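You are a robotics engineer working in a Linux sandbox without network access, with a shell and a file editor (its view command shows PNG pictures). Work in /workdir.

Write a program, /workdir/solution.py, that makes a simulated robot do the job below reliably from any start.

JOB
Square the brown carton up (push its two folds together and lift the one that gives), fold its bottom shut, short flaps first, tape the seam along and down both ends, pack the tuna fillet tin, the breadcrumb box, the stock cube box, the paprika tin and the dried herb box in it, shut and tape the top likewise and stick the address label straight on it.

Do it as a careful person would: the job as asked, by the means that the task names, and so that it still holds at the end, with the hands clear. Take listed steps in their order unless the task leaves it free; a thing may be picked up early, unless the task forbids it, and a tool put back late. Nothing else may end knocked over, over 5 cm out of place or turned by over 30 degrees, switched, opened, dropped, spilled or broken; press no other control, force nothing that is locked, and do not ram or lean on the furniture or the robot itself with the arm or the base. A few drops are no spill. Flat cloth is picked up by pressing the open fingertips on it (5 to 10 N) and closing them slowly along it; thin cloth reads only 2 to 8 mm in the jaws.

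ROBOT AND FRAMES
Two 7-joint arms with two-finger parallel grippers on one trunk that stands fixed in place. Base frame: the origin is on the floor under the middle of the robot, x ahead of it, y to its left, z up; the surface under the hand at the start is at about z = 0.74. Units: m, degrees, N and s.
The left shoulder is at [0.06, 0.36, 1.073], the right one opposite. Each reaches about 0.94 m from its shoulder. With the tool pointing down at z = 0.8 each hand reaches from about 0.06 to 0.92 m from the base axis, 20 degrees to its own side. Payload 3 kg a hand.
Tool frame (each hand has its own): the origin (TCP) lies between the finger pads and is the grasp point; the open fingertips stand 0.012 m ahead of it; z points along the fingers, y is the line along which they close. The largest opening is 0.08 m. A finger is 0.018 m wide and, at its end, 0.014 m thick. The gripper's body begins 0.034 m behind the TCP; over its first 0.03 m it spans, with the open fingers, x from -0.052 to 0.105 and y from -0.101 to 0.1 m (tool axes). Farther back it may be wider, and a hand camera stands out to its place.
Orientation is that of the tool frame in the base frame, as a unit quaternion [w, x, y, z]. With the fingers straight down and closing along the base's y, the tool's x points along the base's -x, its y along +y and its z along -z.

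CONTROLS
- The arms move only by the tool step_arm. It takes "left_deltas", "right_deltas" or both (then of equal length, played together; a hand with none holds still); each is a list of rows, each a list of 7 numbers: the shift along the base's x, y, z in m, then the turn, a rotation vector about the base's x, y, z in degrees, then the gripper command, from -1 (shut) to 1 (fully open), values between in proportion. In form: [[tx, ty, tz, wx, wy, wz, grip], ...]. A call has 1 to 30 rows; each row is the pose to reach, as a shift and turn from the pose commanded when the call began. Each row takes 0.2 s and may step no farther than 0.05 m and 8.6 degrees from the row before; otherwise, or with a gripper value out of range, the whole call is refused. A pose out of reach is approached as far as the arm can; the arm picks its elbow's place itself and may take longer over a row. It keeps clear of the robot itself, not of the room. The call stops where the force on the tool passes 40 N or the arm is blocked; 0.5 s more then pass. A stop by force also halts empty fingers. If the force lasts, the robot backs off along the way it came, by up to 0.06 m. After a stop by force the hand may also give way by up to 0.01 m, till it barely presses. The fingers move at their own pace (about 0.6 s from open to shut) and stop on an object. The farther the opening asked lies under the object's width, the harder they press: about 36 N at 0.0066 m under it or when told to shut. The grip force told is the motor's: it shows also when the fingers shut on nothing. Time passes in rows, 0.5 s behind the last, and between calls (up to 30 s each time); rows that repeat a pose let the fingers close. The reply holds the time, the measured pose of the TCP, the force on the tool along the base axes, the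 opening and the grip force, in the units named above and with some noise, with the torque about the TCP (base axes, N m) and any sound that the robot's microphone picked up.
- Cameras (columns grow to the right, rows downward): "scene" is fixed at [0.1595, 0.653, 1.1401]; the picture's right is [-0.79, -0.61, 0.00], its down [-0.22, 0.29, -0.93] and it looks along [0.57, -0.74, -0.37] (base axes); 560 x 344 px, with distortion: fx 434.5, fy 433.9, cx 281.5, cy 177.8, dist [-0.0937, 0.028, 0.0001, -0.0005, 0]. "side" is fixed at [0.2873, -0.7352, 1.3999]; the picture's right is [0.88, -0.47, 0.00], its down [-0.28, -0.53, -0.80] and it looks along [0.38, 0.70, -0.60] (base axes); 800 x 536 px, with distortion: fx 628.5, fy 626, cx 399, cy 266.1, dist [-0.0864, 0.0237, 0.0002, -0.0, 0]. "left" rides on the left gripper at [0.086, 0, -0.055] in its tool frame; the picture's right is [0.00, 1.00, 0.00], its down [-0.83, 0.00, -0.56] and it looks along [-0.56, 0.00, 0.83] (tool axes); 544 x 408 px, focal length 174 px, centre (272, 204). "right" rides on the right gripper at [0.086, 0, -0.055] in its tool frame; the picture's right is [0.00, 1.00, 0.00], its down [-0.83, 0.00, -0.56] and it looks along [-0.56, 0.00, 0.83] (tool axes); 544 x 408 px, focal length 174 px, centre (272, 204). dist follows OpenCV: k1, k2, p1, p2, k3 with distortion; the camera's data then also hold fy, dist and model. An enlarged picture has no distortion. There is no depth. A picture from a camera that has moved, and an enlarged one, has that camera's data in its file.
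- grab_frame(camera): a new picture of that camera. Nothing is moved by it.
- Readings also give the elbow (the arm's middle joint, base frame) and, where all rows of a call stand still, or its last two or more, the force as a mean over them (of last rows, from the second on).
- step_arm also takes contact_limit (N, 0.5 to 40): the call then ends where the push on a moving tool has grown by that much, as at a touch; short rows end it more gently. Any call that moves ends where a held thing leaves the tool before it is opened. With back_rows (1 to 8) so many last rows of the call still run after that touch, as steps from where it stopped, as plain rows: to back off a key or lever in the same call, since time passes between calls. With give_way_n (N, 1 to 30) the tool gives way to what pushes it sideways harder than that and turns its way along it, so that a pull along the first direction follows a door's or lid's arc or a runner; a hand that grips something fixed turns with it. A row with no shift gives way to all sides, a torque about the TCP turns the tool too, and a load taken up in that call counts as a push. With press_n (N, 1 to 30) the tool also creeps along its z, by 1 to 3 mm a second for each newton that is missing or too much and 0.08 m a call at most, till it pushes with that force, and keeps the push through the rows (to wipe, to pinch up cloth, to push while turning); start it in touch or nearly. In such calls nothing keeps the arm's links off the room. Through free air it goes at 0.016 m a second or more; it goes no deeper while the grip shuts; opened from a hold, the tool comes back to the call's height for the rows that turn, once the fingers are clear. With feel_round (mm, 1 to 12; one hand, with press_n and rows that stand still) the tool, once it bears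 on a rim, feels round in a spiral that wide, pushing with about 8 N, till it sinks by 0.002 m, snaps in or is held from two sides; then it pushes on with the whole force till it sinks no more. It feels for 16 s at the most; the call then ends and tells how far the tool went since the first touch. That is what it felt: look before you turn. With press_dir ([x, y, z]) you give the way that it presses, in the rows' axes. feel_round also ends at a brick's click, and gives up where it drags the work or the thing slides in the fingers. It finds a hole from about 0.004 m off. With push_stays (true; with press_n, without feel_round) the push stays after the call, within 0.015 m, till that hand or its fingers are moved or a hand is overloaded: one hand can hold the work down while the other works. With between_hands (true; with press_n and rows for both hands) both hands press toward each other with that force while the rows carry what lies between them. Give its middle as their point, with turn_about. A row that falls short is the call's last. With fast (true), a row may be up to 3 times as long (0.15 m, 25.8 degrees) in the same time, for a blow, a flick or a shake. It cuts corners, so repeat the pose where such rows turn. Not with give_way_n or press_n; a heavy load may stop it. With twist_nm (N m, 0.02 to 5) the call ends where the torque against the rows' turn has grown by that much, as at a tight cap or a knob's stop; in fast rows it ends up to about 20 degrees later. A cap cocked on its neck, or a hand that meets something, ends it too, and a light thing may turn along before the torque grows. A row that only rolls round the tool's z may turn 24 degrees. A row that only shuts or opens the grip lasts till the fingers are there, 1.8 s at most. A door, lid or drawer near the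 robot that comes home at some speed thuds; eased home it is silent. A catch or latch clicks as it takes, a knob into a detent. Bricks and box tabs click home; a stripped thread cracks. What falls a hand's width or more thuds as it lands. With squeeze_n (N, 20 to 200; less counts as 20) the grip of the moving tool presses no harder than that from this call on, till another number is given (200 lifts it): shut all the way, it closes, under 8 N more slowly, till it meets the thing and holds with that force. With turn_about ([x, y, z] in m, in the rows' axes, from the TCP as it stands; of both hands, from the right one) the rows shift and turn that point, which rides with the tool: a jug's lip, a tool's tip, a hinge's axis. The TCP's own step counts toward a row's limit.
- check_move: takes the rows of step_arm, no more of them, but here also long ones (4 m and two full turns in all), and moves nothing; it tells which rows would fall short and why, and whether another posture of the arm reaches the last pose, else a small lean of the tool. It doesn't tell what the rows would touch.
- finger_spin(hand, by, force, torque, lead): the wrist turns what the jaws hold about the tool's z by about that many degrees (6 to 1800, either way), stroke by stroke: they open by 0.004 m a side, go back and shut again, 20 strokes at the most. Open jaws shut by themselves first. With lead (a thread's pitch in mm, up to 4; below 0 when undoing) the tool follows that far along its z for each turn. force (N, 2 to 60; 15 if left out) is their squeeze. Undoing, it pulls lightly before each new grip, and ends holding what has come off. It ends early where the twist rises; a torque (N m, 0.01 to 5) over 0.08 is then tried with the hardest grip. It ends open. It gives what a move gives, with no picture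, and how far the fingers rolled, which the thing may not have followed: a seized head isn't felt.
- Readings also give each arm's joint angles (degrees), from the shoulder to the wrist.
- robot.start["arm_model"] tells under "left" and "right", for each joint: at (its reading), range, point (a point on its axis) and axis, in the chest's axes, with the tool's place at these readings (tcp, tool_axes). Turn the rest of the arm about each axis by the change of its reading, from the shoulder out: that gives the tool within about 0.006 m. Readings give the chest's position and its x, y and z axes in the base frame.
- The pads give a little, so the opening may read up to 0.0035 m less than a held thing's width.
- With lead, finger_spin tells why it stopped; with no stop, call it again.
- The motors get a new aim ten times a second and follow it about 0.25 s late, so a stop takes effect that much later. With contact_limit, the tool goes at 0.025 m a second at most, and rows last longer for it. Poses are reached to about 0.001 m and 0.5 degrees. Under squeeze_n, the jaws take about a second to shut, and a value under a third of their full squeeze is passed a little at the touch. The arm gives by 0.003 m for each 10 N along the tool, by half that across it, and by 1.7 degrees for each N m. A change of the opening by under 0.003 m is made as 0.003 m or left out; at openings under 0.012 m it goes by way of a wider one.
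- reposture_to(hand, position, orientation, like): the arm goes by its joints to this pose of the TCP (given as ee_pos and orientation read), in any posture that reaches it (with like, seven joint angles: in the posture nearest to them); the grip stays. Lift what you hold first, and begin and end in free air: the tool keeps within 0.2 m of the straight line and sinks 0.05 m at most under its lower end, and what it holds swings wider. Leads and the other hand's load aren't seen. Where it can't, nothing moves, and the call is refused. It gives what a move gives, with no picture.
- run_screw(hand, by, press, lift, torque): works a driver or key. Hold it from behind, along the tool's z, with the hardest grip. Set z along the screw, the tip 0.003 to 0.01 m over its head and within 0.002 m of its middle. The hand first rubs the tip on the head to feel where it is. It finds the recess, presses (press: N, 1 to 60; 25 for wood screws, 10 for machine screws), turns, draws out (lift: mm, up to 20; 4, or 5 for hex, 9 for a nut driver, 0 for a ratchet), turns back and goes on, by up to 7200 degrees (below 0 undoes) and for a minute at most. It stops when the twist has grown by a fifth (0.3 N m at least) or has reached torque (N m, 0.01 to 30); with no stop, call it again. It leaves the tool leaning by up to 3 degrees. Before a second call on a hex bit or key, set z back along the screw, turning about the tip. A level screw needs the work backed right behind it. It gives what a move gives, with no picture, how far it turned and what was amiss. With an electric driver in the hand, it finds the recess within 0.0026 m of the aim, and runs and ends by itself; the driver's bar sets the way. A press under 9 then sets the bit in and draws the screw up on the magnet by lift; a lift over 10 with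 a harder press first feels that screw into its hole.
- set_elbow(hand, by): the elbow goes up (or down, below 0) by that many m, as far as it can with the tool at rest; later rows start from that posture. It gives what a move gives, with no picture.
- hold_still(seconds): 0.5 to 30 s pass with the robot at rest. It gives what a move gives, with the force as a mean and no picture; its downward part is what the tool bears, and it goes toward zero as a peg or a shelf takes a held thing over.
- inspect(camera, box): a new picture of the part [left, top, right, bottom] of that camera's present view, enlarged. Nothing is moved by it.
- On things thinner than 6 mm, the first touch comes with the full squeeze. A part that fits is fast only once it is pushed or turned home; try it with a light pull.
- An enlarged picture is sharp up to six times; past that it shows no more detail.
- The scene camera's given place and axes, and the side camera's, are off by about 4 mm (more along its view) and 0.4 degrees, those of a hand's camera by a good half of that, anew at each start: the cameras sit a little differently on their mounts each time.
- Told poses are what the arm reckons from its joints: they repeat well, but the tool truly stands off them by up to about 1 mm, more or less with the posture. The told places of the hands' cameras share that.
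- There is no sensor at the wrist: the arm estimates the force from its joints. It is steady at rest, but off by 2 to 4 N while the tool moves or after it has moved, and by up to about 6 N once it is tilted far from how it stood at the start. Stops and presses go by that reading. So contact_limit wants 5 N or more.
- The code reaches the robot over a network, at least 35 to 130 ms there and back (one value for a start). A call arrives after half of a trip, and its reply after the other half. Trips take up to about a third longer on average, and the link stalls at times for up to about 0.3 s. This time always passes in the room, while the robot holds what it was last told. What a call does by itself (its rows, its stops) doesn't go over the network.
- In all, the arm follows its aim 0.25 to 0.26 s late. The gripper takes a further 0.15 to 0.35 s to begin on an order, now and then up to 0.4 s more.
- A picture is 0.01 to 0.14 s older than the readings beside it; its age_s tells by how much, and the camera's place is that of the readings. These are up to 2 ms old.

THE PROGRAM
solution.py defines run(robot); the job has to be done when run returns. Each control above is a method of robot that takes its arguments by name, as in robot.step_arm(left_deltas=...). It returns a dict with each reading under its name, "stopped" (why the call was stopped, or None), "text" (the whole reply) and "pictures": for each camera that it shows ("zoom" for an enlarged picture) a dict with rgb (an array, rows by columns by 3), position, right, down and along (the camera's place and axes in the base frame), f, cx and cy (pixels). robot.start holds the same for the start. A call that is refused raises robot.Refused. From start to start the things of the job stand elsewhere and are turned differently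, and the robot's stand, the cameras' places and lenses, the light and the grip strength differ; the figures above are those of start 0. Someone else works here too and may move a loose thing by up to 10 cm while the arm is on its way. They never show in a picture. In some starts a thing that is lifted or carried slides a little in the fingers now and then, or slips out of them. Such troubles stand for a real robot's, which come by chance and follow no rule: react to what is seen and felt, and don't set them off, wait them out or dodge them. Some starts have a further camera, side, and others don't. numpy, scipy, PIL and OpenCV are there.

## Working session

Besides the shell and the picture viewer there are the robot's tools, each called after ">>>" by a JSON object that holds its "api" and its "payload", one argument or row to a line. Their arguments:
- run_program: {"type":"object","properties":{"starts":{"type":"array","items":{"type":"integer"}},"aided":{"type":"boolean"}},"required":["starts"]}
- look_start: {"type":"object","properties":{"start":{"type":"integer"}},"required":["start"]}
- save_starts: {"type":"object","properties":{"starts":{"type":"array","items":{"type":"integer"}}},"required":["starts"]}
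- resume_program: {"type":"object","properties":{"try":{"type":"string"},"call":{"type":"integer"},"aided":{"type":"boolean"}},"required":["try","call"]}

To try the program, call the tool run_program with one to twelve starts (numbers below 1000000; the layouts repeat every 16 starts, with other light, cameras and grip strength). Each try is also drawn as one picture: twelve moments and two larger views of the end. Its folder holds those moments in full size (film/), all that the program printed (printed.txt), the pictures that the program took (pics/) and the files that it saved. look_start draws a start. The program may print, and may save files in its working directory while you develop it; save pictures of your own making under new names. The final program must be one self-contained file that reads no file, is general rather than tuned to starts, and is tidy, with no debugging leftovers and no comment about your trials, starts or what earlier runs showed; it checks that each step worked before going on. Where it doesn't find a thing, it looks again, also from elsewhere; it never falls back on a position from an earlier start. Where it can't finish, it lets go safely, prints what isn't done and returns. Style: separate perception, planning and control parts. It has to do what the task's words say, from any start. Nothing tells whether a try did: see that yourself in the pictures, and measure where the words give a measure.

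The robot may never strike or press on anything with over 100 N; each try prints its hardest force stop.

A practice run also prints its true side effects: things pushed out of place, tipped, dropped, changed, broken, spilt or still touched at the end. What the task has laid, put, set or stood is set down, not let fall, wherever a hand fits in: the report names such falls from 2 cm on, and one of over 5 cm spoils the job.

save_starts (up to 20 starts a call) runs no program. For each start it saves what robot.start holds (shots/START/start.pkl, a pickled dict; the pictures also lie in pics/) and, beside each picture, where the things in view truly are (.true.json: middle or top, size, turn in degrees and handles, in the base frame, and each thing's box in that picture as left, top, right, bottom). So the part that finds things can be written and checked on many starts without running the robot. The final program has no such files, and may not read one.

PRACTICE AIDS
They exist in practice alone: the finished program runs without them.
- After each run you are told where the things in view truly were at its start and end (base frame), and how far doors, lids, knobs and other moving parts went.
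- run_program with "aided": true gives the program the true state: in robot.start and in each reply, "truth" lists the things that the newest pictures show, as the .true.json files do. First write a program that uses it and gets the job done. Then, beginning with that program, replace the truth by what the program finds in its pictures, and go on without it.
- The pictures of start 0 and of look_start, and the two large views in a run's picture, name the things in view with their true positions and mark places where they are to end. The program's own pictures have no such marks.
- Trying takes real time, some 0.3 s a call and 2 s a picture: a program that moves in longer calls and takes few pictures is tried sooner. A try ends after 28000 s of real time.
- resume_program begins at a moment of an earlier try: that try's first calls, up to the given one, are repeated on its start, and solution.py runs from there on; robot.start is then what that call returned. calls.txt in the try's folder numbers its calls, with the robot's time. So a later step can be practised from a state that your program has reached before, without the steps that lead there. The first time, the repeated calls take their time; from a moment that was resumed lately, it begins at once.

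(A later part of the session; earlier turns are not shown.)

```bash
cd /workdir; cat src/a_geometry.py; cat src/b_perception.py
```

```text
"""Squares up, folds, tapes, packs, shuts and labels a carton with two arms.

Parts: geometry, perception, planning, control, and the job that joins them.
Lengths are in metres and angles in degrees, in the robot's base frame.
"""
from collections import namedtuple
from dataclasses import dataclass, replace
from itertools import product

import cv2
import numpy as np
from scipy.optimize import least_squares
from scipy.spatial.transform import Rotation

# =============================================================================
# Geometry
# =============================================================================

X, Y, Z = np.eye(3)
HANDS = ("left", "right")
SIDE = {"left": 1, "right": -1}

TABLE = 0.740                       # height of the bench
MAT = TABLE + 0.002                 # height of the cutting mat on it

BOARD = 0.0035                      # thickness of the cardboard
LENGTH, WIDTH, DEPTH = 0.220, 0.150, 0.091      # the carton's walls
FLAP = 0.075
END_HINGE = LENGTH / 2 + 0.0015     # from the middle to a short flap's hinge
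END_FACE = END_HINGE + BOARD / 2    # ... to the outside of an end wall
SIDE_FACE = WIDTH / 2 + BOARD       # ... to the outside of a long wall

GOODS = {                           # length, width, height, in packing order
    "tuna fillet tin": (0.100, 0.055, 0.027),
    "breadcrumb box": (0.088, 0.052, 0.032),
    "stock cube box": (0.068, 0.034, 0.024),
    "paprika tin": (0.066, 0.042, 0.030),
    "dried herb box": (0.060, 0.036, 0.026),
}
LABEL = (0.114, 0.076)
FEEDER = (0.118, 0.120, 0.075)
ROLLER = 0.012                      # radius of the tape gun's roller


def sin(degrees):
    return np.sin(np.radians(degrees))


def cos(degrees):
    return np.cos(np.radians(degrees))


def unit(vector):
    return np.asarray(vector, float) / np.linalg.norm(vector)


def heading(yaw):
    return np.array([cos(yaw), sin(yaw), 0.0])


def yaw_of(vector):
    return float(np.degrees(np.arctan2(vector[1], vector[0])))


def wrap(angle, period=360):
    return (angle + period / 2) % period - period / 2


def at_height(point, z):
    return np.array([point[0], point[1], z])


def rotation(axis, degrees):
    return Rotation.from_rotvec(unit(axis) * np.radians(degrees)).as_matrix()


def turn_between(start, end):
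    """Rotation vector, in degrees, that takes one orientation to another."""
    return np.degrees(Rotation.from_matrix(end @ start.T).as_rotvec())


def tool_frame(fingers, camera):
    """Orientation with the fingers along one direction and the camera toward another."""
    z = unit(fingers)
    x = unit(camera - z * (camera @ z))
    return np.column_stack([x, np.cross(z, x), z])


def down(yaw=0.0):
    """Fingers straight down; at yaw 0 the camera is on the robot's side."""
    return tool_frame(-Z, -heading(yaw))


def leaning(outward, tilt):
    """Fingers down, with the hand leaning outward and its camera on the outside."""
    return tool_frame(-Z * cos(tilt) - outward * sin(tilt), outward + Z * 1e-3)


@dataclass
class Box:
    """An upright box; its length lies along the heading of its yaw."""
    centre: np.ndarray
    yaw: float
    size: tuple

    @property
    def top(self):
        return self.centre[2] + self.size[2] / 2

    def corners(self):
        signs = np.array(list(product((-0.5, 0.5), repeat=3)))
        return self.centre + (signs * self.size) @ rotation(Z, self.yaw).T

    def distance(self, points):
        """Signed distance from each point to the surface."""
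        excess = np.abs((points - self.centre) @ rotation(Z, self.yaw)) - np.array(self.size) / 2
        return np.linalg.norm(np.maximum(excess, 0), axis=-1) + np.minimum(excess.max(axis=-1), 0)


# =============================================================================
# Perception
# =============================================================================

WOOD = np.array([0.418, 0.335, 0.247])      # shares of red, green and blue in the bench
# Each colour is a stretch, from pale to deep, in the plane of
# (red less blue, green less their mean), both as shares of the sum.
COLOURS = {
    "blue": ((-0.045, -0.003), (-0.32, -0.012)),
    "yellow": ((0.075, 0.020), (0.38, 0.095)),
    "green": ((0.000, 0.028), (-0.03, 0.220)),
    "red": ((0.045, -0.020), (0.55, -0.200)),
    "purple": ((-0.018, -0.032), (-0.14, -0.200)),
    "brown": ((0.150, 0.001), (0.23, 0.001)),
    "orange": ((0.330, -0.008), (0.55, -0.030)),
    "mat": ((-0.045, 0.055), (-0.075, 0.070)),
    "grey": ((-0.020, 0.000), (0.02, 0.000)),
}
PACKAGING = dict(zip(GOODS, ("blue", "yellow", "green", "red", "purple")))


class View:
    """A picture of a hand's camera, with its geometry and its colours."""

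    def __init__(self, picture, mount=np.zeros(6), gains=None):
        self.picture = picture
        self.focal = picture["f"]
        self.middle = np.array([picture["cx"], picture["cy"]]) - 0.5
        self.origin, self.axes = self.placed(mount)
        rgb = picture["rgb"].astype(np.float32) / 255
        self.gains = self.white_balance(rgb) if gains is None else gains
        self.rgb = cv2.GaussianBlur(rgb * self.gains, (0, 0), 0.7)
        self.shape = rgb.shape[:2]
        self.brightness = self.rgb.mean(axis=2)
        self.unlike = self.colour_distances()
        self.least_unlike = np.min(list(self.unlike.values()), axis=0)

    def placed(self, mount):
        """The camera's place and axes, given the shift and turn of its mount."""
        axes = np.array([self.picture[name] for name in ("right", "down", "along")])
        turn = Rotation.from_rotvec(np.radians(mount[3:])).as_matrix()
        return np.array(self.picture["position"]) + mount[:3] @ axes, turn @ axes

    @staticmethod
    def white_balance(rgb):
        hue, saturation, value = cv2.split(cv2.cvtColor(rgb, cv2.COLOR_RGB2HSV))
        wood = rgb[(hue > 15) & (hue < 50) & (saturation > 0.28) & (saturation < 0.6) & (value > 0.25)]
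        if len(wood) < 2000:
            return np.ones(3, np.float32)
        return (WOOD / np.median(wood / wood.sum(axis=1, keepdims=True), axis=0)).astype(np.float32)

    def colour_distances(self):
        red, green, blue = cv2.split(self.rgb)
        total = red + green + blue + 0.01
        warm, leafy = (red - blue) / total, (green - (red + blue) / 2) / total * 2.5
        distances = {}
        for colour, ((x0, y0), (x1, y1)) in COLOURS.items():
            x, y, dx, dy = warm - x0, leafy - y0 * 2.5, x1 - x0, (y1 - y0) * 2.5
            depth = np.clip((x * dx + y * dy) / (dx * dx + dy * dy), 0, 1)
            distances[colour] = np.hypot(x - depth * dx, y - depth * dy)
        return distances

    def pixels(self, points, mount=None):
        origin, axes = (self.origin, self.axes) if mount is None else self.placed(mount)
        local = (points - origin) @ axes.T
        return self.middle + self.focal * local[..., :2] / np.maximum(local[..., 2:], 1e-3)

    def on_plane(self, pixels, z):
        rays = (np.asarray(pixels, float) - self.middle) / self.focal @ self.axes[:2] + self.axes[2]
        return self.origin + rays * (z - self.origin[2]) / np.minimum(rays[..., 2:], -1e-3)

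    def scale(self, points):
        """Pixels per metre at these points."""
        return self.focal / np.maximum((points - self.origin) @ self.axes[2], 1e-3)

    def shows(self, pixels, margin=0):
        return np.all((pixels >= margin) & (pixels <= np.array(self.shape[::-1]) - 1 - margin), axis=-1)

    def sample(self, image, pixels):
        grid = pixels.reshape(len(pixels), -1, 2).astype(np.float32)
        values = cv2.remap(image.astype(np.float32), grid, None, cv2.INTER_LINEAR)
        return values.reshape(pixels.shape[:-1] + image.shape[2:])

    def mask(self, colour):
        return self.unlike[colour] <= self.least_unlike

    def outlines(self, colour, least_area):
        """The convex outlines of the patches of one colour, largest first."""
        core = morph(morph(self.mask(colour), cv2.MORPH_CLOSE, 3), cv2.MORPH_OPEN, 5)
        rim = self.unlike[colour] < np.minimum(self.unlike["brown"], self.unlike["mat"])
        patches = morph(core, cv2.MORPH_CLOSE, 9) | (morph(core, cv2.MORPH_DILATE, 5) & rim)
        contours = cv2.findContours(patches.astype(np.uint8), cv2.RETR_EXTERNAL, cv2.CHAIN_APPROX_SIMPLE)[0]
        contours = sorted(contours, key=cv2.contourArea, reverse=True)
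        return [cv2.convexHull(c)[:, 0].astype(float) for c in contours if cv2.contourArea(c) >= least_area]


def morph(mask, operation, size):
    kernel = cv2.getStructuringElement(cv2.MORPH_ELLIPSE, (size, size))
    return cv2.morphologyEx(mask.astype(np.uint8), operation, kernel) > 0


def fit_outline(view, outline, points_of, starts):
    """Fit a convex solid to a convex outline; gives its parameters and the misfit in metres."""
    angles = np.arange(0, 360, 10)
    directions = np.array([cos(angles), sin(angles)])
    extent = (outline @ directions).max(axis=0) + 0.5

    def misfit(parameters):
        points = points_of(parameters)
        return ((view.pixels(points) @ directions).max(axis=0) - extent) / view.scale(points[0]) * 1000

    best = min((least_squares(misfit, start, loss="soft_l1", x_scale="jac", max_nfev=25) for start in starts),
               key=lambda result: result.cost)
    return best.x, np.sqrt(np.mean(best.fun ** 2)) / 1000
```

```bash
cd /workdir; cat dev/lib.py; cat dev/steps.py
```

```text
import numpy as np, json, pickle, time
from scipy.spatial.transform import Rotation as Rot
np.set_printoptions(precision=4, suppress=True, linewidth=160)
def unit(v):
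    v=np.asarray(v,float); return v/np.linalg.norm(v)
def rot(axis,deg):
    return Rot.from_rotvec(unit(axis)*np.radians(deg)).as_matrix()
X,Y,Z=np.eye(3)
DOWN=np.array([[-1,0,0],[0,1,0],[0,0,-1.]]).T
def frame(z,y=None,x=None):
    z=unit(z)
    if y is not None:
        y=unit(np.asarray(y,float)-z*np.dot(y,z)); x=np.cross(y,z)
    else:
        x=unit(np.asarray(x,float)-z*np.dot(x,z)); y=np.cross(z,x)
    return np.column_stack([x,y,z])
def down(yaw=0): return rot(Z,yaw)@DOWN
def quat2R(q): return Rot.from_quat([q[1],q[2],q[3],q[0]]).as_matrix()
def R2quat(R):
    q=Rot.from_matrix(R).as_quat(); return [float(q[3]),float(q[0]),float(q[1]),float(q[2])]
def rv(R): return np.degrees(Rot.from_matrix(R).as_rotvec())
def gcmd(w): return float(np.clip(w/0.04-1,-1,1))
class Bot:
    def __init__(s,robot):
        s.r=robot; s.last=robot.start; s.cmd={}; s.grip={}; s.n=0; s.verbose=True
        for h in('left','right'):
            s.sync(h)
            s.grip[h]=0.0 if s.last[h+'_grasp_force']>3 else s.last[h+'_opening']
    def pos(s,h): return np.array(s.last[h+'_ee_pos'])
    def R(s,h): return quat2R(s.last[h+'_orientation'])
    def F(s,h): return np.array(s.last[h+'_wrist_force'])
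    def T(s,h): return np.array(s.last[h+'_wrist_torque'])
    def sync(s,h): s.cmd[h]=(s.pos(h),s.R(h))
    def call(s,name,**k):
        s.n+=1
        r=getattr(s.r,name)(**k)
        if 'left_ee_pos' in r: s.last=r
        return r
    def show(s,tag='',hands=('left','right')):
        o=f'[{s.n}] t={s.last["t"]} {tag}'
        for h in hands:
            o+=f' |{h[0]} p{s.pos(h)} F{s.F(h)} T{s.T(h)} o{s.last[h+"_opening"]} g{s.last[h+"_grasp_force"]}'
            e=np.linalg.norm(s.pos(h)-s.cmd[h][0]); a=np.linalg.norm(rv(s.R(h)@s.cmd[h][1].T))
            if e>0.003 or a>1.5: o+=f' ERR {e*1000:.0f}mm {a:.1f}deg'
        if s.last.get('stopped'): o+=' STOP '+str(s.last['stopped'])
        for l in s.last['text'].split('\n'):
            if 'sound' in l.lower() or 'hear' in l.lower(): o+=' ## '+l
        print(o)
    def play(s,rows,tag='',**k):
        """rows: {hand:[(p,R,opening)...]}"""
        n=len(next(iter(rows.values()))); i=0
        while i<n:
            j=min(n,i+30)
            for h in rows:
                for m in range(i,j):
                    if np.linalg.norm(rv(rows[h][m][1]@s.cmd[h][1].T))>165: j=m; break
            a={h+'_deltas':[[*map(float,p-s.cmd[h][0]),*map(float,rv(R@s.cmd[h][1].T)),gcmd(g)] for p,R,g in rows[h][i:j]] for h in rows}
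            r=s.call('step_arm',**a,**k)
            for h in rows:
                s.cmd[h]=rows[h][j-1][:2]; s.grip[h]=rows[h][j-1][2]
            if s.verbose: s.show(tag,tuple(rows))
            short=any(np.linalg.norm(s.pos(h)-s.cmd[h][0])>0.02 for h in rows) and 'press_n' not in k
            if short and not r['stopped']: print('   SHORT',s.n,[l[:200] for l in r['text'].split('\n') if 'reach' in l],[s.last[h+'_joint angles'] for h in rows])
            if short: r['stopped']=r['stopped'] or 'short'
            if r['stopped'] or 'press_n' in k or 'give_way_n' in k:
                for h in rows: s.sync(h)
            if r['stopped']: return r
            i=j
        return r
    def go(s,left=None,right=None,v=0.04,w=7.5,tag='',hold=0,**k):
        """each: list of waypoints (p,R,g), None entries keep; both lists same length"""
        W={h:([x] if isinstance(x,tuple) else x) for h,x in(('left',left),('right',right)) if x is not None}
        cur={h:(*s.cmd[h],s.grip[h]) for h in W}; rows={h:[] for h in W}
        for i in range(max(len(x) for x in W.values())):
            nxt={}
            for h in W:
                t=W[h][min(i,len(W[h])-1)]; t=tuple(t)+(None,)*(3-len(t))
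                nxt[h]=tuple(cur[h][m] if t[m] is None else (np.asarray(t[m],float) if m<2 else t[m]) for m in range(3))
            n=max(max(int(np.ceil(np.linalg.norm(nxt[h][0]-cur[h][0])/v-1e-6)),int(np.ceil(np.linalg.norm(rv(nxt[h][1]@cur[h][1].T))/w-1e-6)),1) for h in W)
            for h in W:
                d=Rot.from_matrix(nxt[h][1]@cur[h][1].T).as_rotvec()
                for m in range(1,n+1):
                    f=m/n
                    rows[h].append((cur[h][0]+f*(nxt[h][0]-cur[h][0]),Rot.from_rotvec(d*f).as_matrix()@cur[h][1],nxt[h][2]))
            cur=nxt
        for h in W: rows[h]+=[rows[h][-1]]*hold
        return s.play(rows,tag,**k)
    def mv(s,h,*wp,**k): return s.go(**{h:list(wp)},**k)
    def pic(s,cam,box=None):
        if box is None: r=s.call('grab_frame',camera=cam); p=r['pictures'][cam]
        else: r=s.call('inspect',camera=cam,box=[int(b) for b in box]); p=r['pictures']['zoom']
        s.truth={t['name']:t for t in r.get('truth',[])}
        return p
    def at(s,cam,P,half):
        """zoom of a camera on a world point; half = half width in m"""
        c=s.camera(cam); H,W=c['rgb'].shape[:2]
        u,v=project(c,P); d=np.dot(np.asarray(P)-c['position'],c['along']); w=min(max(half*c['f']/d,W/12),W/2); h=w*H/W
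        u=np.clip(u,w,W-w); v=np.clip(v,h,H-h)
        return s.pic(cam,[u-w,v-h,u+w,v+h])
    def camera(s,cam):
        if cam in('scene','side'): return s.fixed[cam]
        c=dict(s.fixed[cam]); R=s.R(cam)
        c['position']=s.pos(cam)+R@np.array([0.086,0,-0.055]); c['right']=R@Y; c['down']=R@unit([-0.826,0,-0.563]); c['along']=R@unit([-0.563,0,0.826])
        return c
    @property
    def fixed(s):
        if not hasattr(s,'_f'):
            s._f=s.r.start.get('pictures') or {}
            if 'scene' not in s._f or 'left' not in s._f: s._f=pickle.load(open(f'/workdir/shots/{START[0]}/start.pkl','rb'))['pictures']
        return s._f
    def state(s,cam='side',P=None,half=0.3,tag=''):
        p=s.pic(cam) if P is None else s.at(cam,P,half)
        o=[]
        for n,t in s.truth.items():
            if n=='brown carton': o.append(f"C{t['centre']} yaw{t['yaw']} tilt{t['tilt']}")
            elif n.startswith('brown carton') and 'now' in t: o.append(''.join(w[0].upper()+(w[1] if w in('back','bottom') else '') for w in n.split()[2:])+f"={t['now']:g}")
            elif 'gun' in n or 'tape' in n: o.append(f"{n}{t.get('centre')} yaw{t.get('yaw')} tilt{t.get('tilt')}")
        print('    STATE',tag,' '.join(sorted(o)))
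        return p
START=[0]
def project(c,P):
    d=np.asarray(P,float)-np.array(c['position']); z=d@np.array(c['along'])
    x=d@np.array(c['right'])/z; y=d@np.array(c['down'])/z
    if c.get('dist') is not None:
        k=c['dist']; r2=x*x+y*y; f=1+k[0]*r2+k[1]*r2*r2; x,y=x*f,y*f
    return np.stack([c['cx']+c['f']*x,c['cy']+c.get('fy',c['f'])*y],-1)
def ray(c,u,v):
    x=(np.asarray(u,float)-c['cx'])/c['f']; y=(np.asarray(v,float)-c['cy'])/c.get('fy',c['f'])
    if c.get('dist') is not None:
        k=c['dist']; x0,y0=x,y
        for _ in range(8):
            r2=x*x+y*y; f=1+k[0]*r2+k[1]*r2*r2; x,y=x0/f,y0/f
    return x[...,None]*np.array(c['right'])+y[...,None]*np.array(c['down'])+np.array(c['along'])
def onz(c,u,v,z):
    d=ray(c,u,v); p=np.array(c['position']); return p+d*((z-p[2])/d[...,2])[...,None]
def look_pose(cam,target,up=Z):
    """tool pose with camera at cam looking at target; the picture's down is toward `up` (camera hangs upside down when tool points ahead)"""
    a=unit(np.array(target)-np.array(cam)); d=unit(np.array(up,float)-a*np.dot(up,a)); r=np.cross(d,a)
    C=np.column_stack([r,d,a]); Ct=np.column_stack([Y,unit([-0.826,0,-0.563]),unit([-0.563,0,0.826])])
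    R=C@Ct.T
    return np.array(cam)-R@np.array([0.086,0,-0.055]),R
def carton(b,cam='side'):
    b.state(cam)
    t=b.truth['brown carton']; c=np.array(t['centre']); c[2]=0.742; a=np.radians(t['yaw']); u=np.array([np.cos(a),np.sin(a),0]); w=np.cross(Z,u)
    return c,u,w
def walls(b,tag='',cam='scene',P=(0.66,-0.2,0.8),half=0.3):
    b.at(cam,np.array(P),half); T=b.truth
    W=[T[k]['now'] for k in ('brown carton right wall','brown carton left wall') if k in T]
    C=T.get('brown carton',{})
    fl={''.join(w[0].upper() for w in k.split()[2:4])+('' if 'back' not in k else 'a'):t['now'] for k,t in T.items() if 'flap' in k and abs(t['now'])>1}
    print(b.n,tag,'FL',b.F('left'),'FR',b.F('right'),'W',W[:1],'C',C.get('centre'),C.get('yaw'),C.get('tilt'),fl,b.last['stopped'] or '')
    return W[0] if W else None
from lib import *
MAT=0.742
def slide(b,c,u,goal,h='right'):
    """goal = where the front wall's centre is to be, carton along -y"""
    yaw=np.degrees(np.arctan2(u[1],u[0]))+90
    m=c+u*0.075
    b.mv(h,(m+Z*0.06,down(yaw),0.08),(m+Z*0.027,))
    b.mv(h,(None,),press_n=6,hold=8)
    b.mv(h,(np.array([goal[0],goal[1]-0.075,b.pos(h)[2]]),down(0.06*-yaw)),press_n=6,v=0.01,w=2)
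    b.mv(h,(b.pos(h)+Z*0.1,))
def edge_tool(u,side,tilt,cam=1):
    z=-Z*np.cos(np.radians(tilt))-side*u*np.sin(np.radians(tilt))
    return frame(z,x=side*u*cam)
def edge_tcp(edge,R,cam=1): return edge-R@np.array([-0.009*cam,0,0.012])
def square(b,c,u,w,top=152,log=lambda t:None):
    RL=edge_tool(u,-1,7); RR=edge_tool(u,1,20,-1)
    pl=edge_tcp(c-u*0.11+Z*0.004,RL); pr=edge_tcp(c+u*0.26+Z*0.0075,RR,-1)
    b.go([(pl-u*0.012+Z*0.12,RL,0.04),(pl-u*0.012+Z*0.01,)],[(pr+u*0.015+Z*0.12,RR,0.04),(pr+u*0.015+Z*0.01,)])
    k=0.016
    b.go([(pl-u*0.012,),(pl,),(pl+u*k,)],[(pr+u*0.015,),(pr,),(pr-u*k,)],v=0.004,hold=2); log('pushed')
    d=lambda th: u*np.cos(np.radians(th))+Z*np.sin(np.radians(th))
    p0=pr-0.15*d(2)
    b.go([(pl+u*k,)],[(p0+0.15*d(th)-u*k,) for th in (4,6,8,10,13,16,20)],v=0.003); log(20)
    def both(th,kl=0.004,kr=0.004,ax=0.0):
        sh=0.15*(np.cos(np.radians(20))-np.cos(np.radians(th)))
        t=np.interp(th,[50,84],[7,26]); R=edge_tool(u,-1,t)
        return (edge_tcp(c+u*(sh-0.11+kl)+Z*(0.0045+0.018*np.sin(np.radians(t))),R),R),(p0+(0.15-ax)*d(th)+u*(sh-kr),)
    W=[both(t) for t in range(24,67,6)]+[both(t,0.002,0.002,0.002) for t in(72,78)]+[both(84,0.002,0.002,0.005)]
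    b.go([x[0] for x in W],[x[1] for x in W],v=0.01,hold=1); log(84)
    pl=b.cmd['left'][0]
    b.mv('left',(pl-u*0.012+Z*0.003,),(pl-u*0.05+Z*0.1,),(pl-u*0.3+Z*0.28,down(0))); log('left away')
    H=both(84,kr=0,ax=0)[1][0]-0.15*d(84)
    def over(A,ax):
        b.mv('right',*[(H+(0.15-np.interp(t,[100,125],ax))*d(t),) for t in A],v=0.015,hold=1); log(A[-1])
    over(list(range(90,top-3,6))+[top],[0.005,0.007])
    over(list(range(top-6,77,-6)),[-0.003,0.005])
    b.mv('right',(b.pos('right')+u*0.03+Z*0.05,)); log('released')
def hinges(b,cam='scene',P=(0.66,-0.2,0.85),half=0.3,tag=''):
    b.at(cam,np.array(P),half); T=b.truth; C=T.get('brown carton',{})
    o={''.join(w[0].upper()+(w[1] if w in('back','bottom') else '') for w in k.split()[2:4]):t['now'] for k,t in T.items() if k.startswith('brown carton') and 'now' in t}
    print(b.n,tag,'FL',b.F('left'),'FR',b.F('right'),'C',C.get('centre'),C.get('yaw'),C.get('tilt'),' '.join(f'{k}={v:g}' for k,v in sorted(o.items()) if abs(v)>0.5),(b.last['stopped'] or '')[:90])
    return T
def stand(b,c,u,w,goal,log=lambda t:None):
    """c front wall centre on mat"""
    hinge=c+u*0.012-w*0.0455+Z*0.153
    def tool(p): return frame(w*np.sin(np.radians(p))-Z*np.cos(np.radians(p)),x=u)
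    R=tool(60); P=hinge-R[:,2]*0.063; n=w*0.5+Z*0.866
    b.mv('right',(P+Z*0.15,down(0),0.08),(P+Z*0.14,down(80)),(P-R[:,2]*0.08+Z*0.06,R,0.08),(P-R[:,2]*0.05-n*0.015,),(P-n*0.015,))
    b.mv('right',(P-n*0.01,None,0.03),(P,None,0.0),v=0.003,hold=3); log('pinched')
    # turn about the far lower edge, which slides toward the robot
    far=c+u*0.012+w*0.1205
    W=[]
    for a in range(10,91,10):
        Q=rot(-u,a); p=np.interp(a,[0,30,90],[60,60,0])
        H=far-w*0.2*a/90+Z*0.012*min(1,a/20)+Q@(hinge-far); R=tool(p)
        W.append((H-R[:,2]*0.063,R))
    b.mv('right',*W[:4]); log(40)
    b.mv('right',*W[4:],hold=1); log(90)
    R=down(6); P=np.array([goal[0],goal[1]-0.076,MAT+0.241-0.010])
    b.mv('right',(P+Z*0.025,R),hold=1); log('turned')
    b.mv('right',(P,),v=0.005,hold=1); log('down')
    b.mv('right',(None,None,0.04),hold=3); b.mv('right',(P+Z*0.06,)); log('let go')
def gather(b,P=(0.67,-0.17,0.87)):
    T={}
    for cam in('scene','side'):
        b.at(cam,np.array(P),0.3); T.update(b.truth)
    return T
def upright(b):
    """centre (xy of the tube's axis, z of the walls' middle), long axis a (toward +x), skew direction of short walls s (toward +y)"""
    T=gather(b); C=T['brown carton']; f=np.array(C['centre'])
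    k=np.array(T['brown carton back wall']['centre']); m=(f+k)/2
    y=np.radians(C['yaw']); a=np.array([np.cos(y),np.sin(y),0]); a=a*np.sign(a[0])
    s=unit((f-k)*[1,1,0]); s=s*np.sign(s[1])
    print('   upright',m,np.degrees(np.arctan2(a[1],a[0])).round(1),np.degrees(np.arccos(a@s)).round(1),{n[13:]:t['now'] for n,t in T.items() if 'flap' in n and abs(t['now'])>3})
    return m,a,s
def short_flap(b,h,H,n,a,side,top=130,log=lambda t:None,e=0.02,start=0):
    """H hinge middle (inner face), n inward, a long axis, side = unit vector toward which the camera points"""
    m=unit(n+a*np.sign(a@n)); R=frame(-Z,x=side-m*np.dot(side,m)); s=np.cross(Z,n); off=-s*np.sign(s@side)*e
    def tip(beta,pre=1):
        t=np.radians(beta); r=0.075 if beta<=90 else 0.061
        p=(n*np.sin(t)+Z*np.cos(t))*r+(-n*np.cos(t)+Z*np.sin(t))*0.0035
        return (H+off+p+Z*(0.012-pre*np.interp(beta,[15,35],[0.0025,0]))+n*(0 if beta<=90 else 0.014),)
    s0=tip(start)[0]
    b.mv(h,(s0+Z*0.04,R,0.0),(s0+Z*0.008,),hold=2)
    b.mv(h,(s0,),*[tip(t) for t in (5,10,15,22,30,40,50,60,70,80,90,100,110,120,130,135) if start<t<=top],v=0.006,hold=1); log(top)
    b.mv(h,*[tip(t) for t in (120,110,100,90,80,70,60,50) if t<top],v=0.012)
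    p=b.cmd[h][0]; b.mv(h,(p+Z*0.09,)); log('up')
def long_flaps(b,m,a,hz,start=0,log=lambda t:None):
    s=np.cross(Z,a); W={}
    for h,sg in(('left',1),('right',-1)):
        o=s*sg; R=frame(-Z*np.cos(np.radians(32))-o*np.sin(np.radians(32)),x=o); H=np.array([m[0],m[1],hz])+o*0.075
        def at(beta,r,gap=0.0):
            t=np.radians(beta); p=(-o*np.sin(t)+Z*np.cos(t))*r+(o*np.cos(t)+Z*np.sin(t))*(0.0035+gap+max(0,0.018*np.sin(t-np.radians(58))))
            return (H+p-R@np.array([-0.009,0,0.012]),R,0.05)
        p=at(start,0.06,0.015)
        W[h]=[[(p[0]+Z*0.08+o*0.03,R,0.05),p],[at(t,np.interp(t,[30,90],[0.06,0.048])) for t in range(start,91,10)],[at(t,0.05) for t in(70,50,35,20)],[(at(20,0.06)[0]+o*0.12+Z*0.08,)]]
    for i,v in enumerate((0.04,0.008,0.015,0.04)):
        b.go(W['left'][i],W['right'][i],v=v,hold=2 if i==1 else 0); log(i)
def splay(b,m,a,hz,tops=(70,),log=lambda t:None,tilt=20):
    s=np.cross(Z,a); tl=np.radians(tilt)
    def at(sg,beta,r=0.058,gap=0.0):
        o=s*sg; R=frame(-Z*np.cos(tl)-o*np.sin(tl),x=o); H=np.array([m[0],m[1],hz])+o*0.075
        t=np.radians(beta); n=-o*np.cos(t)+Z*np.sin(t)
        e=0.009 if beta<90-tilt else -0.009
        return (H+(o*np.sin(t)+Z*np.cos(t))*r+n*gap-R@np.array([e,0,0.012]),R,0.05)
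    def go(f,**k): b.go(f(1),f(-1),**k)
    go(lambda g:[(at(g,0,gap=0.012)[0]+Z*0.07,)+at(g,0)[1:],at(g,0,gap=0.012)])
    cur=0
    for top in tops:
        go(lambda g:[at(g,t,0.058 if t<90-tilt else 0.05) for t in list(range(cur,top,10))+[top]],v=0.008,hold=1); log(top)
        cur=max(0,int(0.73*top-45))
        go(lambda g:[at(g,t,0.055) for t in range(top-10,cur-1,-10)],v=0.015,hold=1); log('rest')
        if b.last['stopped']: break
    go(lambda g:[(b.cmd['left' if g>0 else 'right'][0]+Z*0.08+s*g*0.02,)])

def long_flap(b,h,m,a,hz,start,tilt=45,log=lambda t:None):
    o=np.cross(Z,a)*(1 if h=='left' else -1); tl=np.radians(tilt)
    R=frame(-Z*np.cos(tl)-o*np.sin(tl),x=o); H=np.array([m[0],m[1],hz])+o*0.075
    def at(beta,r,gap=0.0):
        t=np.radians(beta); p=(-o*np.sin(t)+Z*np.cos(t))*r+(o*np.cos(t)+Z*np.sin(t))*(0.0035+gap+max(0,0.018*np.sin(t-np.radians(90-tilt))))
        return (H+p-R@np.array([-0.009,0,0.012]),R,0.06)
    p=at(start-(18 if start>-60 else 24),0.06)
    b.mv(h,(p[0]+Z*0.12+o*0.06,R,0.06),(p[0]+o*0.05,),p)
    b.mv(h,*[at(t,0.06) for t in range(int(start)-10,30,10)],at(30,0.06),v=0.012,hold=1); log(30)
    b.mv(h,*[at(t,0.06) for t in range(40,81,10)],at(90,0.06),v=0.008,hold=1); log(90)
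    return at
def close_long(b,m,a,hz,start,log=lambda t:None):
    s=np.cross(Z,a); P=np.array([m[0],m[1],hz+0.012])-s*0.04; R=frame(-Z,x=-s)
    b.mv('right',(P+Z*0.1,R,0.08),(P+Z*0.04,)); b.mv('right',(P-Z*0.001,),v=0.008,hold=1); log('held')
    atl=long_flap(b,'left',m,a,hz,start,45,log)
    b.mv('right',(P+Z*0.12,),(P+Z*0.12-s*0.15,)); log('out')
    atr=long_flap(b,'right',m,a,hz,start,45,log)
    b.go([atl(t,0.06) for t in(75,60,45,30)],[atr(t,0.06) for t in(75,60,45,30)],v=0.015)
    b.go((b.cmd['left'][0]+s*0.08+Z*0.08,),(b.cmd['right'][0]-s*0.08+Z*0.08,)); log('free')
def gunpose(roller,phi,a=X):
    t=np.radians(phi); gx=-a*np.cos(t)+Z*np.sin(t); gz=-np.cross(Z,a); gy=np.cross(gz,gx); G=np.column_stack([gx,gy,gz])
    return roller+G@np.array([-0.1805,0.036,-0.002]), G@DOWN
def tapes(b,tag='',cam='scene',P=(0.66,-0.19,0.9),half=0.2):
    b.at(cam,np.array(P),half); T=b.truth; C=T.get('brown carton',{}); G=T.get('red tape gun',{})
    o={''.join(w[0].upper()+(w[1] if w in('back','bottom') else '') for w in k.split()[2:4]):t['now'] for k,t in T.items() if k.startswith('brown carton') and 'now' in t}
    print(b.n,tag,'FL',b.F('left'),'FR',b.F('right'),'TR',b.T('right'),'pR',b.pos('right'),'C',C.get('centre'),C.get('yaw'),C.get('tilt'),'G',G.get('centre'),G.get('tilt'),' '.join(f'{k}={v:g}' for k,v in sorted(o.items()) if abs(v)>0.5),(b.last['stopped'] or '')[:90],[l for l in b.last['text'].split('\n') if 'sound' in l.lower() or 'hear' in l.lower()])
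    for k,t in T.items():
        if ('tape' in k and 'gun' not in k) or 'strip' in k: print('     ',t)
def close_hold(b,m,a,hz,start,xl,xr,log=lambda t:None):
    s=np.cross(Z,a); P=np.array([m[0],m[1],hz+0.012])-s*0.04; R=frame(-Z,x=-s)
    b.mv('right',(P+Z*0.1,R,0.08),(P+Z*0.04,)); b.mv('right',(P-Z*0.001,),v=0.008,hold=1); log('held')
    atl=long_flap(b,'left',m,a,hz,start,45,log)
    b.mv('right',(P+Z*0.12,),(P+Z*0.12-s*0.15,)); log('out')
    atr=long_flap(b,'right',m+a*xr,a,hz,start,45,log)
    b.mv('right',atr(96,0.06),v=0.004)
    b.mv('left',*[atl(t,0.06) for t in(75,60,45,30)],v=0.015)
    pt=np.radians(40); R=frame(a*np.sin(pt)-Z*np.cos(pt),y=s); P=np.array([m[0],m[1],hz+0.0035])+a*xl-R@np.array([0.009,0,0.012])
    b.mv('left',(b.cmd['left'][0]+s*0.05+Z*0.06+a*xl*1.3,),(P+Z*0.09+s*0.1+a*xl*0.3,R,0.04),(P+Z*0.07+s*0.01,)); log('over')
    b.mv('left',(P+Z*0.02,),(P-Z*0.008,),v=0.006,hold=1); log('both')
    b.mv('right',(b.cmd['right'][0]-s*0.08+Z*0.08,)); log('free')
def getgun(b):
    g=np.array([0.70,-0.551,0.766])
    b.mv('right',(g+Z*0.22+Y*0.1,down(0),0.05),(g+Z*0.15,),(g+Z*0.04,)); b.mv('right',(g,),v=0.01,hold=1)
    b.mv('right',(None,None,0.0),hold=5)
    b.mv('right',(g+Z*0.25,))
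def clamp_pose(P,a,side,roll,tilt=65,half=0.0785):
    s=np.cross(Z,a); o=s*side; t=np.radians(tilt)
    R=rot(s,roll)@frame(-Z*np.cos(t)-o*np.sin(t),x=Z)
    return P+o*half-R@np.array([0.009,0,0.012]),R
def quarter(b,P,Q,a,r0,lift,log=lambda t:None,pre=0.004,op=0.06,a2=None):
    a2=a if a2 is None else a2
    def go(f,**k): b.go([x+(op,) for x in f(1)],[x+(op,) for x in f(-1)],**k)
    go(lambda g:[clamp_pose(P+Z*0.08,a,g,r0,half=0.12),clamp_pose(P,a,g,r0,half=0.095)]); log('near')
    go(lambda g:[clamp_pose(P,a,g,r0,half=0.0785-pre)],v=0.005,hold=1); log('clamped')
    top=lambda f:np.r_[(P+f*(Q-P))[:2],lift]
    go(lambda g:[clamp_pose(top(i/6),unit(a+(a2-a)*i/6),g,r0+15*i,half=0.0785-pre) for i in range(7)],v=0.02,w=5); log('turned')
    go(lambda g:[clamp_pose(Q+Z*0.01,a2,g,r0+90,half=0.0785-pre)],v=0.02)
    go(lambda g:[clamp_pose(Q,a2,g,r0+90,half=0.0785-pre)],v=0.004,hold=1); log('down')
    go(lambda g:[clamp_pose(Q,a2,g,r0+90,half=0.09)],v=0.005)
    go(lambda g:[clamp_pose(Q+Z*0.08,a2,g,r0+90,half=0.125)]); log('free')
def close_slide(b,m,a,hz,start,log=lambda t:None):
    s=np.cross(Z,a); P=np.array([m[0],m[1],hz+0.012])-s*0.04; R=frame(-Z,x=-s)
    b.mv('right',(P+Z*0.1,R,0.08),(P+Z*0.04,)); b.mv('right',(P-Z*0.001,),v=0.008,hold=1); log('held')
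    atl=long_flap(b,'left',m,a,hz,start,45,log)
    b.mv('right',(P+Z*0.12,),(P+Z*0.12-s*0.15,))
    atr=long_flap(b,'right',m+a*0.05,a,hz,start,45,log)
    b.mv('right',atr(96,0.06),v=0.004)
    top=np.array([m[0],m[1],hz+0.00175]); R0=atl(90,0.06)[1]
    def at(x,y,yaw,z):
        R=rot(Z,yaw)@R0; return (top+a*x+s*y+Z*z-R@np.array([0.009,0,0.012]),R,0.06)
    b.mv('left',at(-0.04,0.027,0,0.002),at(-0.06,0.02,20,0.002),at(-0.07,0.0,45,0.002),v=0.01,w=4); log('slid')
    b.mv('left',at(-0.07,0,45,-0.006),v=0.004,hold=1); log('both')
    b.mv('right',(b.cmd['right'][0]-s*0.08+Z*0.08,)); log('free')
def stroke(b,c,a,log=lambda t:None):
    s=np.cross(Z,a); far=c+a*(0.1118+0.012); g=lambda p,phi=-95:gunpose(p,phi,a)
    b.mv('right',g(far-s*0.15+Z*0.05),g(far+a*0.008+Z*0.025),g(far+a*0.01-Z*0.04),hold=1)
    d=-0.006
    b.mv('right',g(far+a*d-Z*0.04),v=0.003,hold=2); log('far')
    b.mv('right',g(far+a*d-Z*0.005),v=0.005); log('up')
    e=c+a*0.1118
    b.mv('right',*[g(e+0.006*(a*np.cos(t)+Z*np.sin(t))) for t in np.radians([0,45,90])],g(e-a*0.02+Z*0.008),v=0.003); log('edge')
    b.mv('right',g(e-a*0.11+Z*0.008),v=0.008,hold=1); log('top2')
    R=frame(-Z-s,x=s); P=c+s*0.055+a*0.02-R@np.array([0.009,0,0.012])
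    p=b.pos('left')
    b.mv('left',(p+Z*0.02,),(p+Z*0.05+s*0.12,),(P+Z*0.03+s*0.06,R,0.06),(P+Z*0.01,))
    b.mv('left',(P-Z*0.003,),v=0.004,hold=1); log('left on')
    n=c-a*0.1118; F=-140
    b.mv('right',g(n+a*0.02+Z*0.006,F),v=0.008,w=4); log('near')
    b.mv('right',g(n-a*0.004+Z*0.006,F),g(n-a*0.014+Z*0.0,F),g(n-a*0.014-Z*0.018,F),v=0.003); log('edge')
    b.mv('right',g(n-a*0.009-Z*0.02,F),v=0.003); log('in')
    b.mv('right',g(n-a*0.009-Z*0.05,F),v=0.005); log('down')
    b.mv('right',g(n-a*0.009-Z*0.05,-128),w=3,hold=2); log('cut')
    b.mv('right',g(n-a*0.05-Z*0.05,-128),v=0.01); log('away')
    b.mv('right',g(n-a*0.05+Z*0.07-s*0.2,-128))
    b.mv('left',(b.pos('left')+Z*0.05+s*0.05,),(b.pos('left')+Z*0.15+s*0.2,))
def putgun(b):
    g=np.array([0.70,-0.551,0.766])
    b.mv('right',(g+Z*0.25,down(0)),(g+Z*0.02,))
    b.mv('right',(g,),v=0.004,hold=1)
    b.mv('right',(None,None,0.05),hold=3); b.mv('right',(g+Z*0.25,))

def handle_angle(b):
    p=b.pic('right'); im=p['rgb'].astype(float); red=(im[...,0]>1.8*im[...,1])&(im[...,0]>1.8*im[...,2])&(im[...,1]<1.35*im[...,2])&(im[...,0]>40)
    R=b.R('right'); P=b.pos('right'); pts=[]
    for v in range(20,230,10):
        u=np.nonzero(red[v])[0]
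        if len(u)<20: continue
        d=ray(p,np.array([(np.percentile(u,2)+np.percentile(u,98))/2]),np.array([v]))[0]@R; c=(np.array(p['position'])-P)@R
        pts.append(c+d*(-0.016-c[2])/d[2])
    pts=np.array(pts); k=np.polyfit(pts[:,0],pts[:,1],1)
    return np.degrees(np.arctan(k[0])),k[1]
def roller(b):
    d,y=handle_angle(b); R=b.R('right')
    return b.pos('right')+R@(rot(Z,d)@np.array([-0.1805,-0.036,-0.002])),d
```

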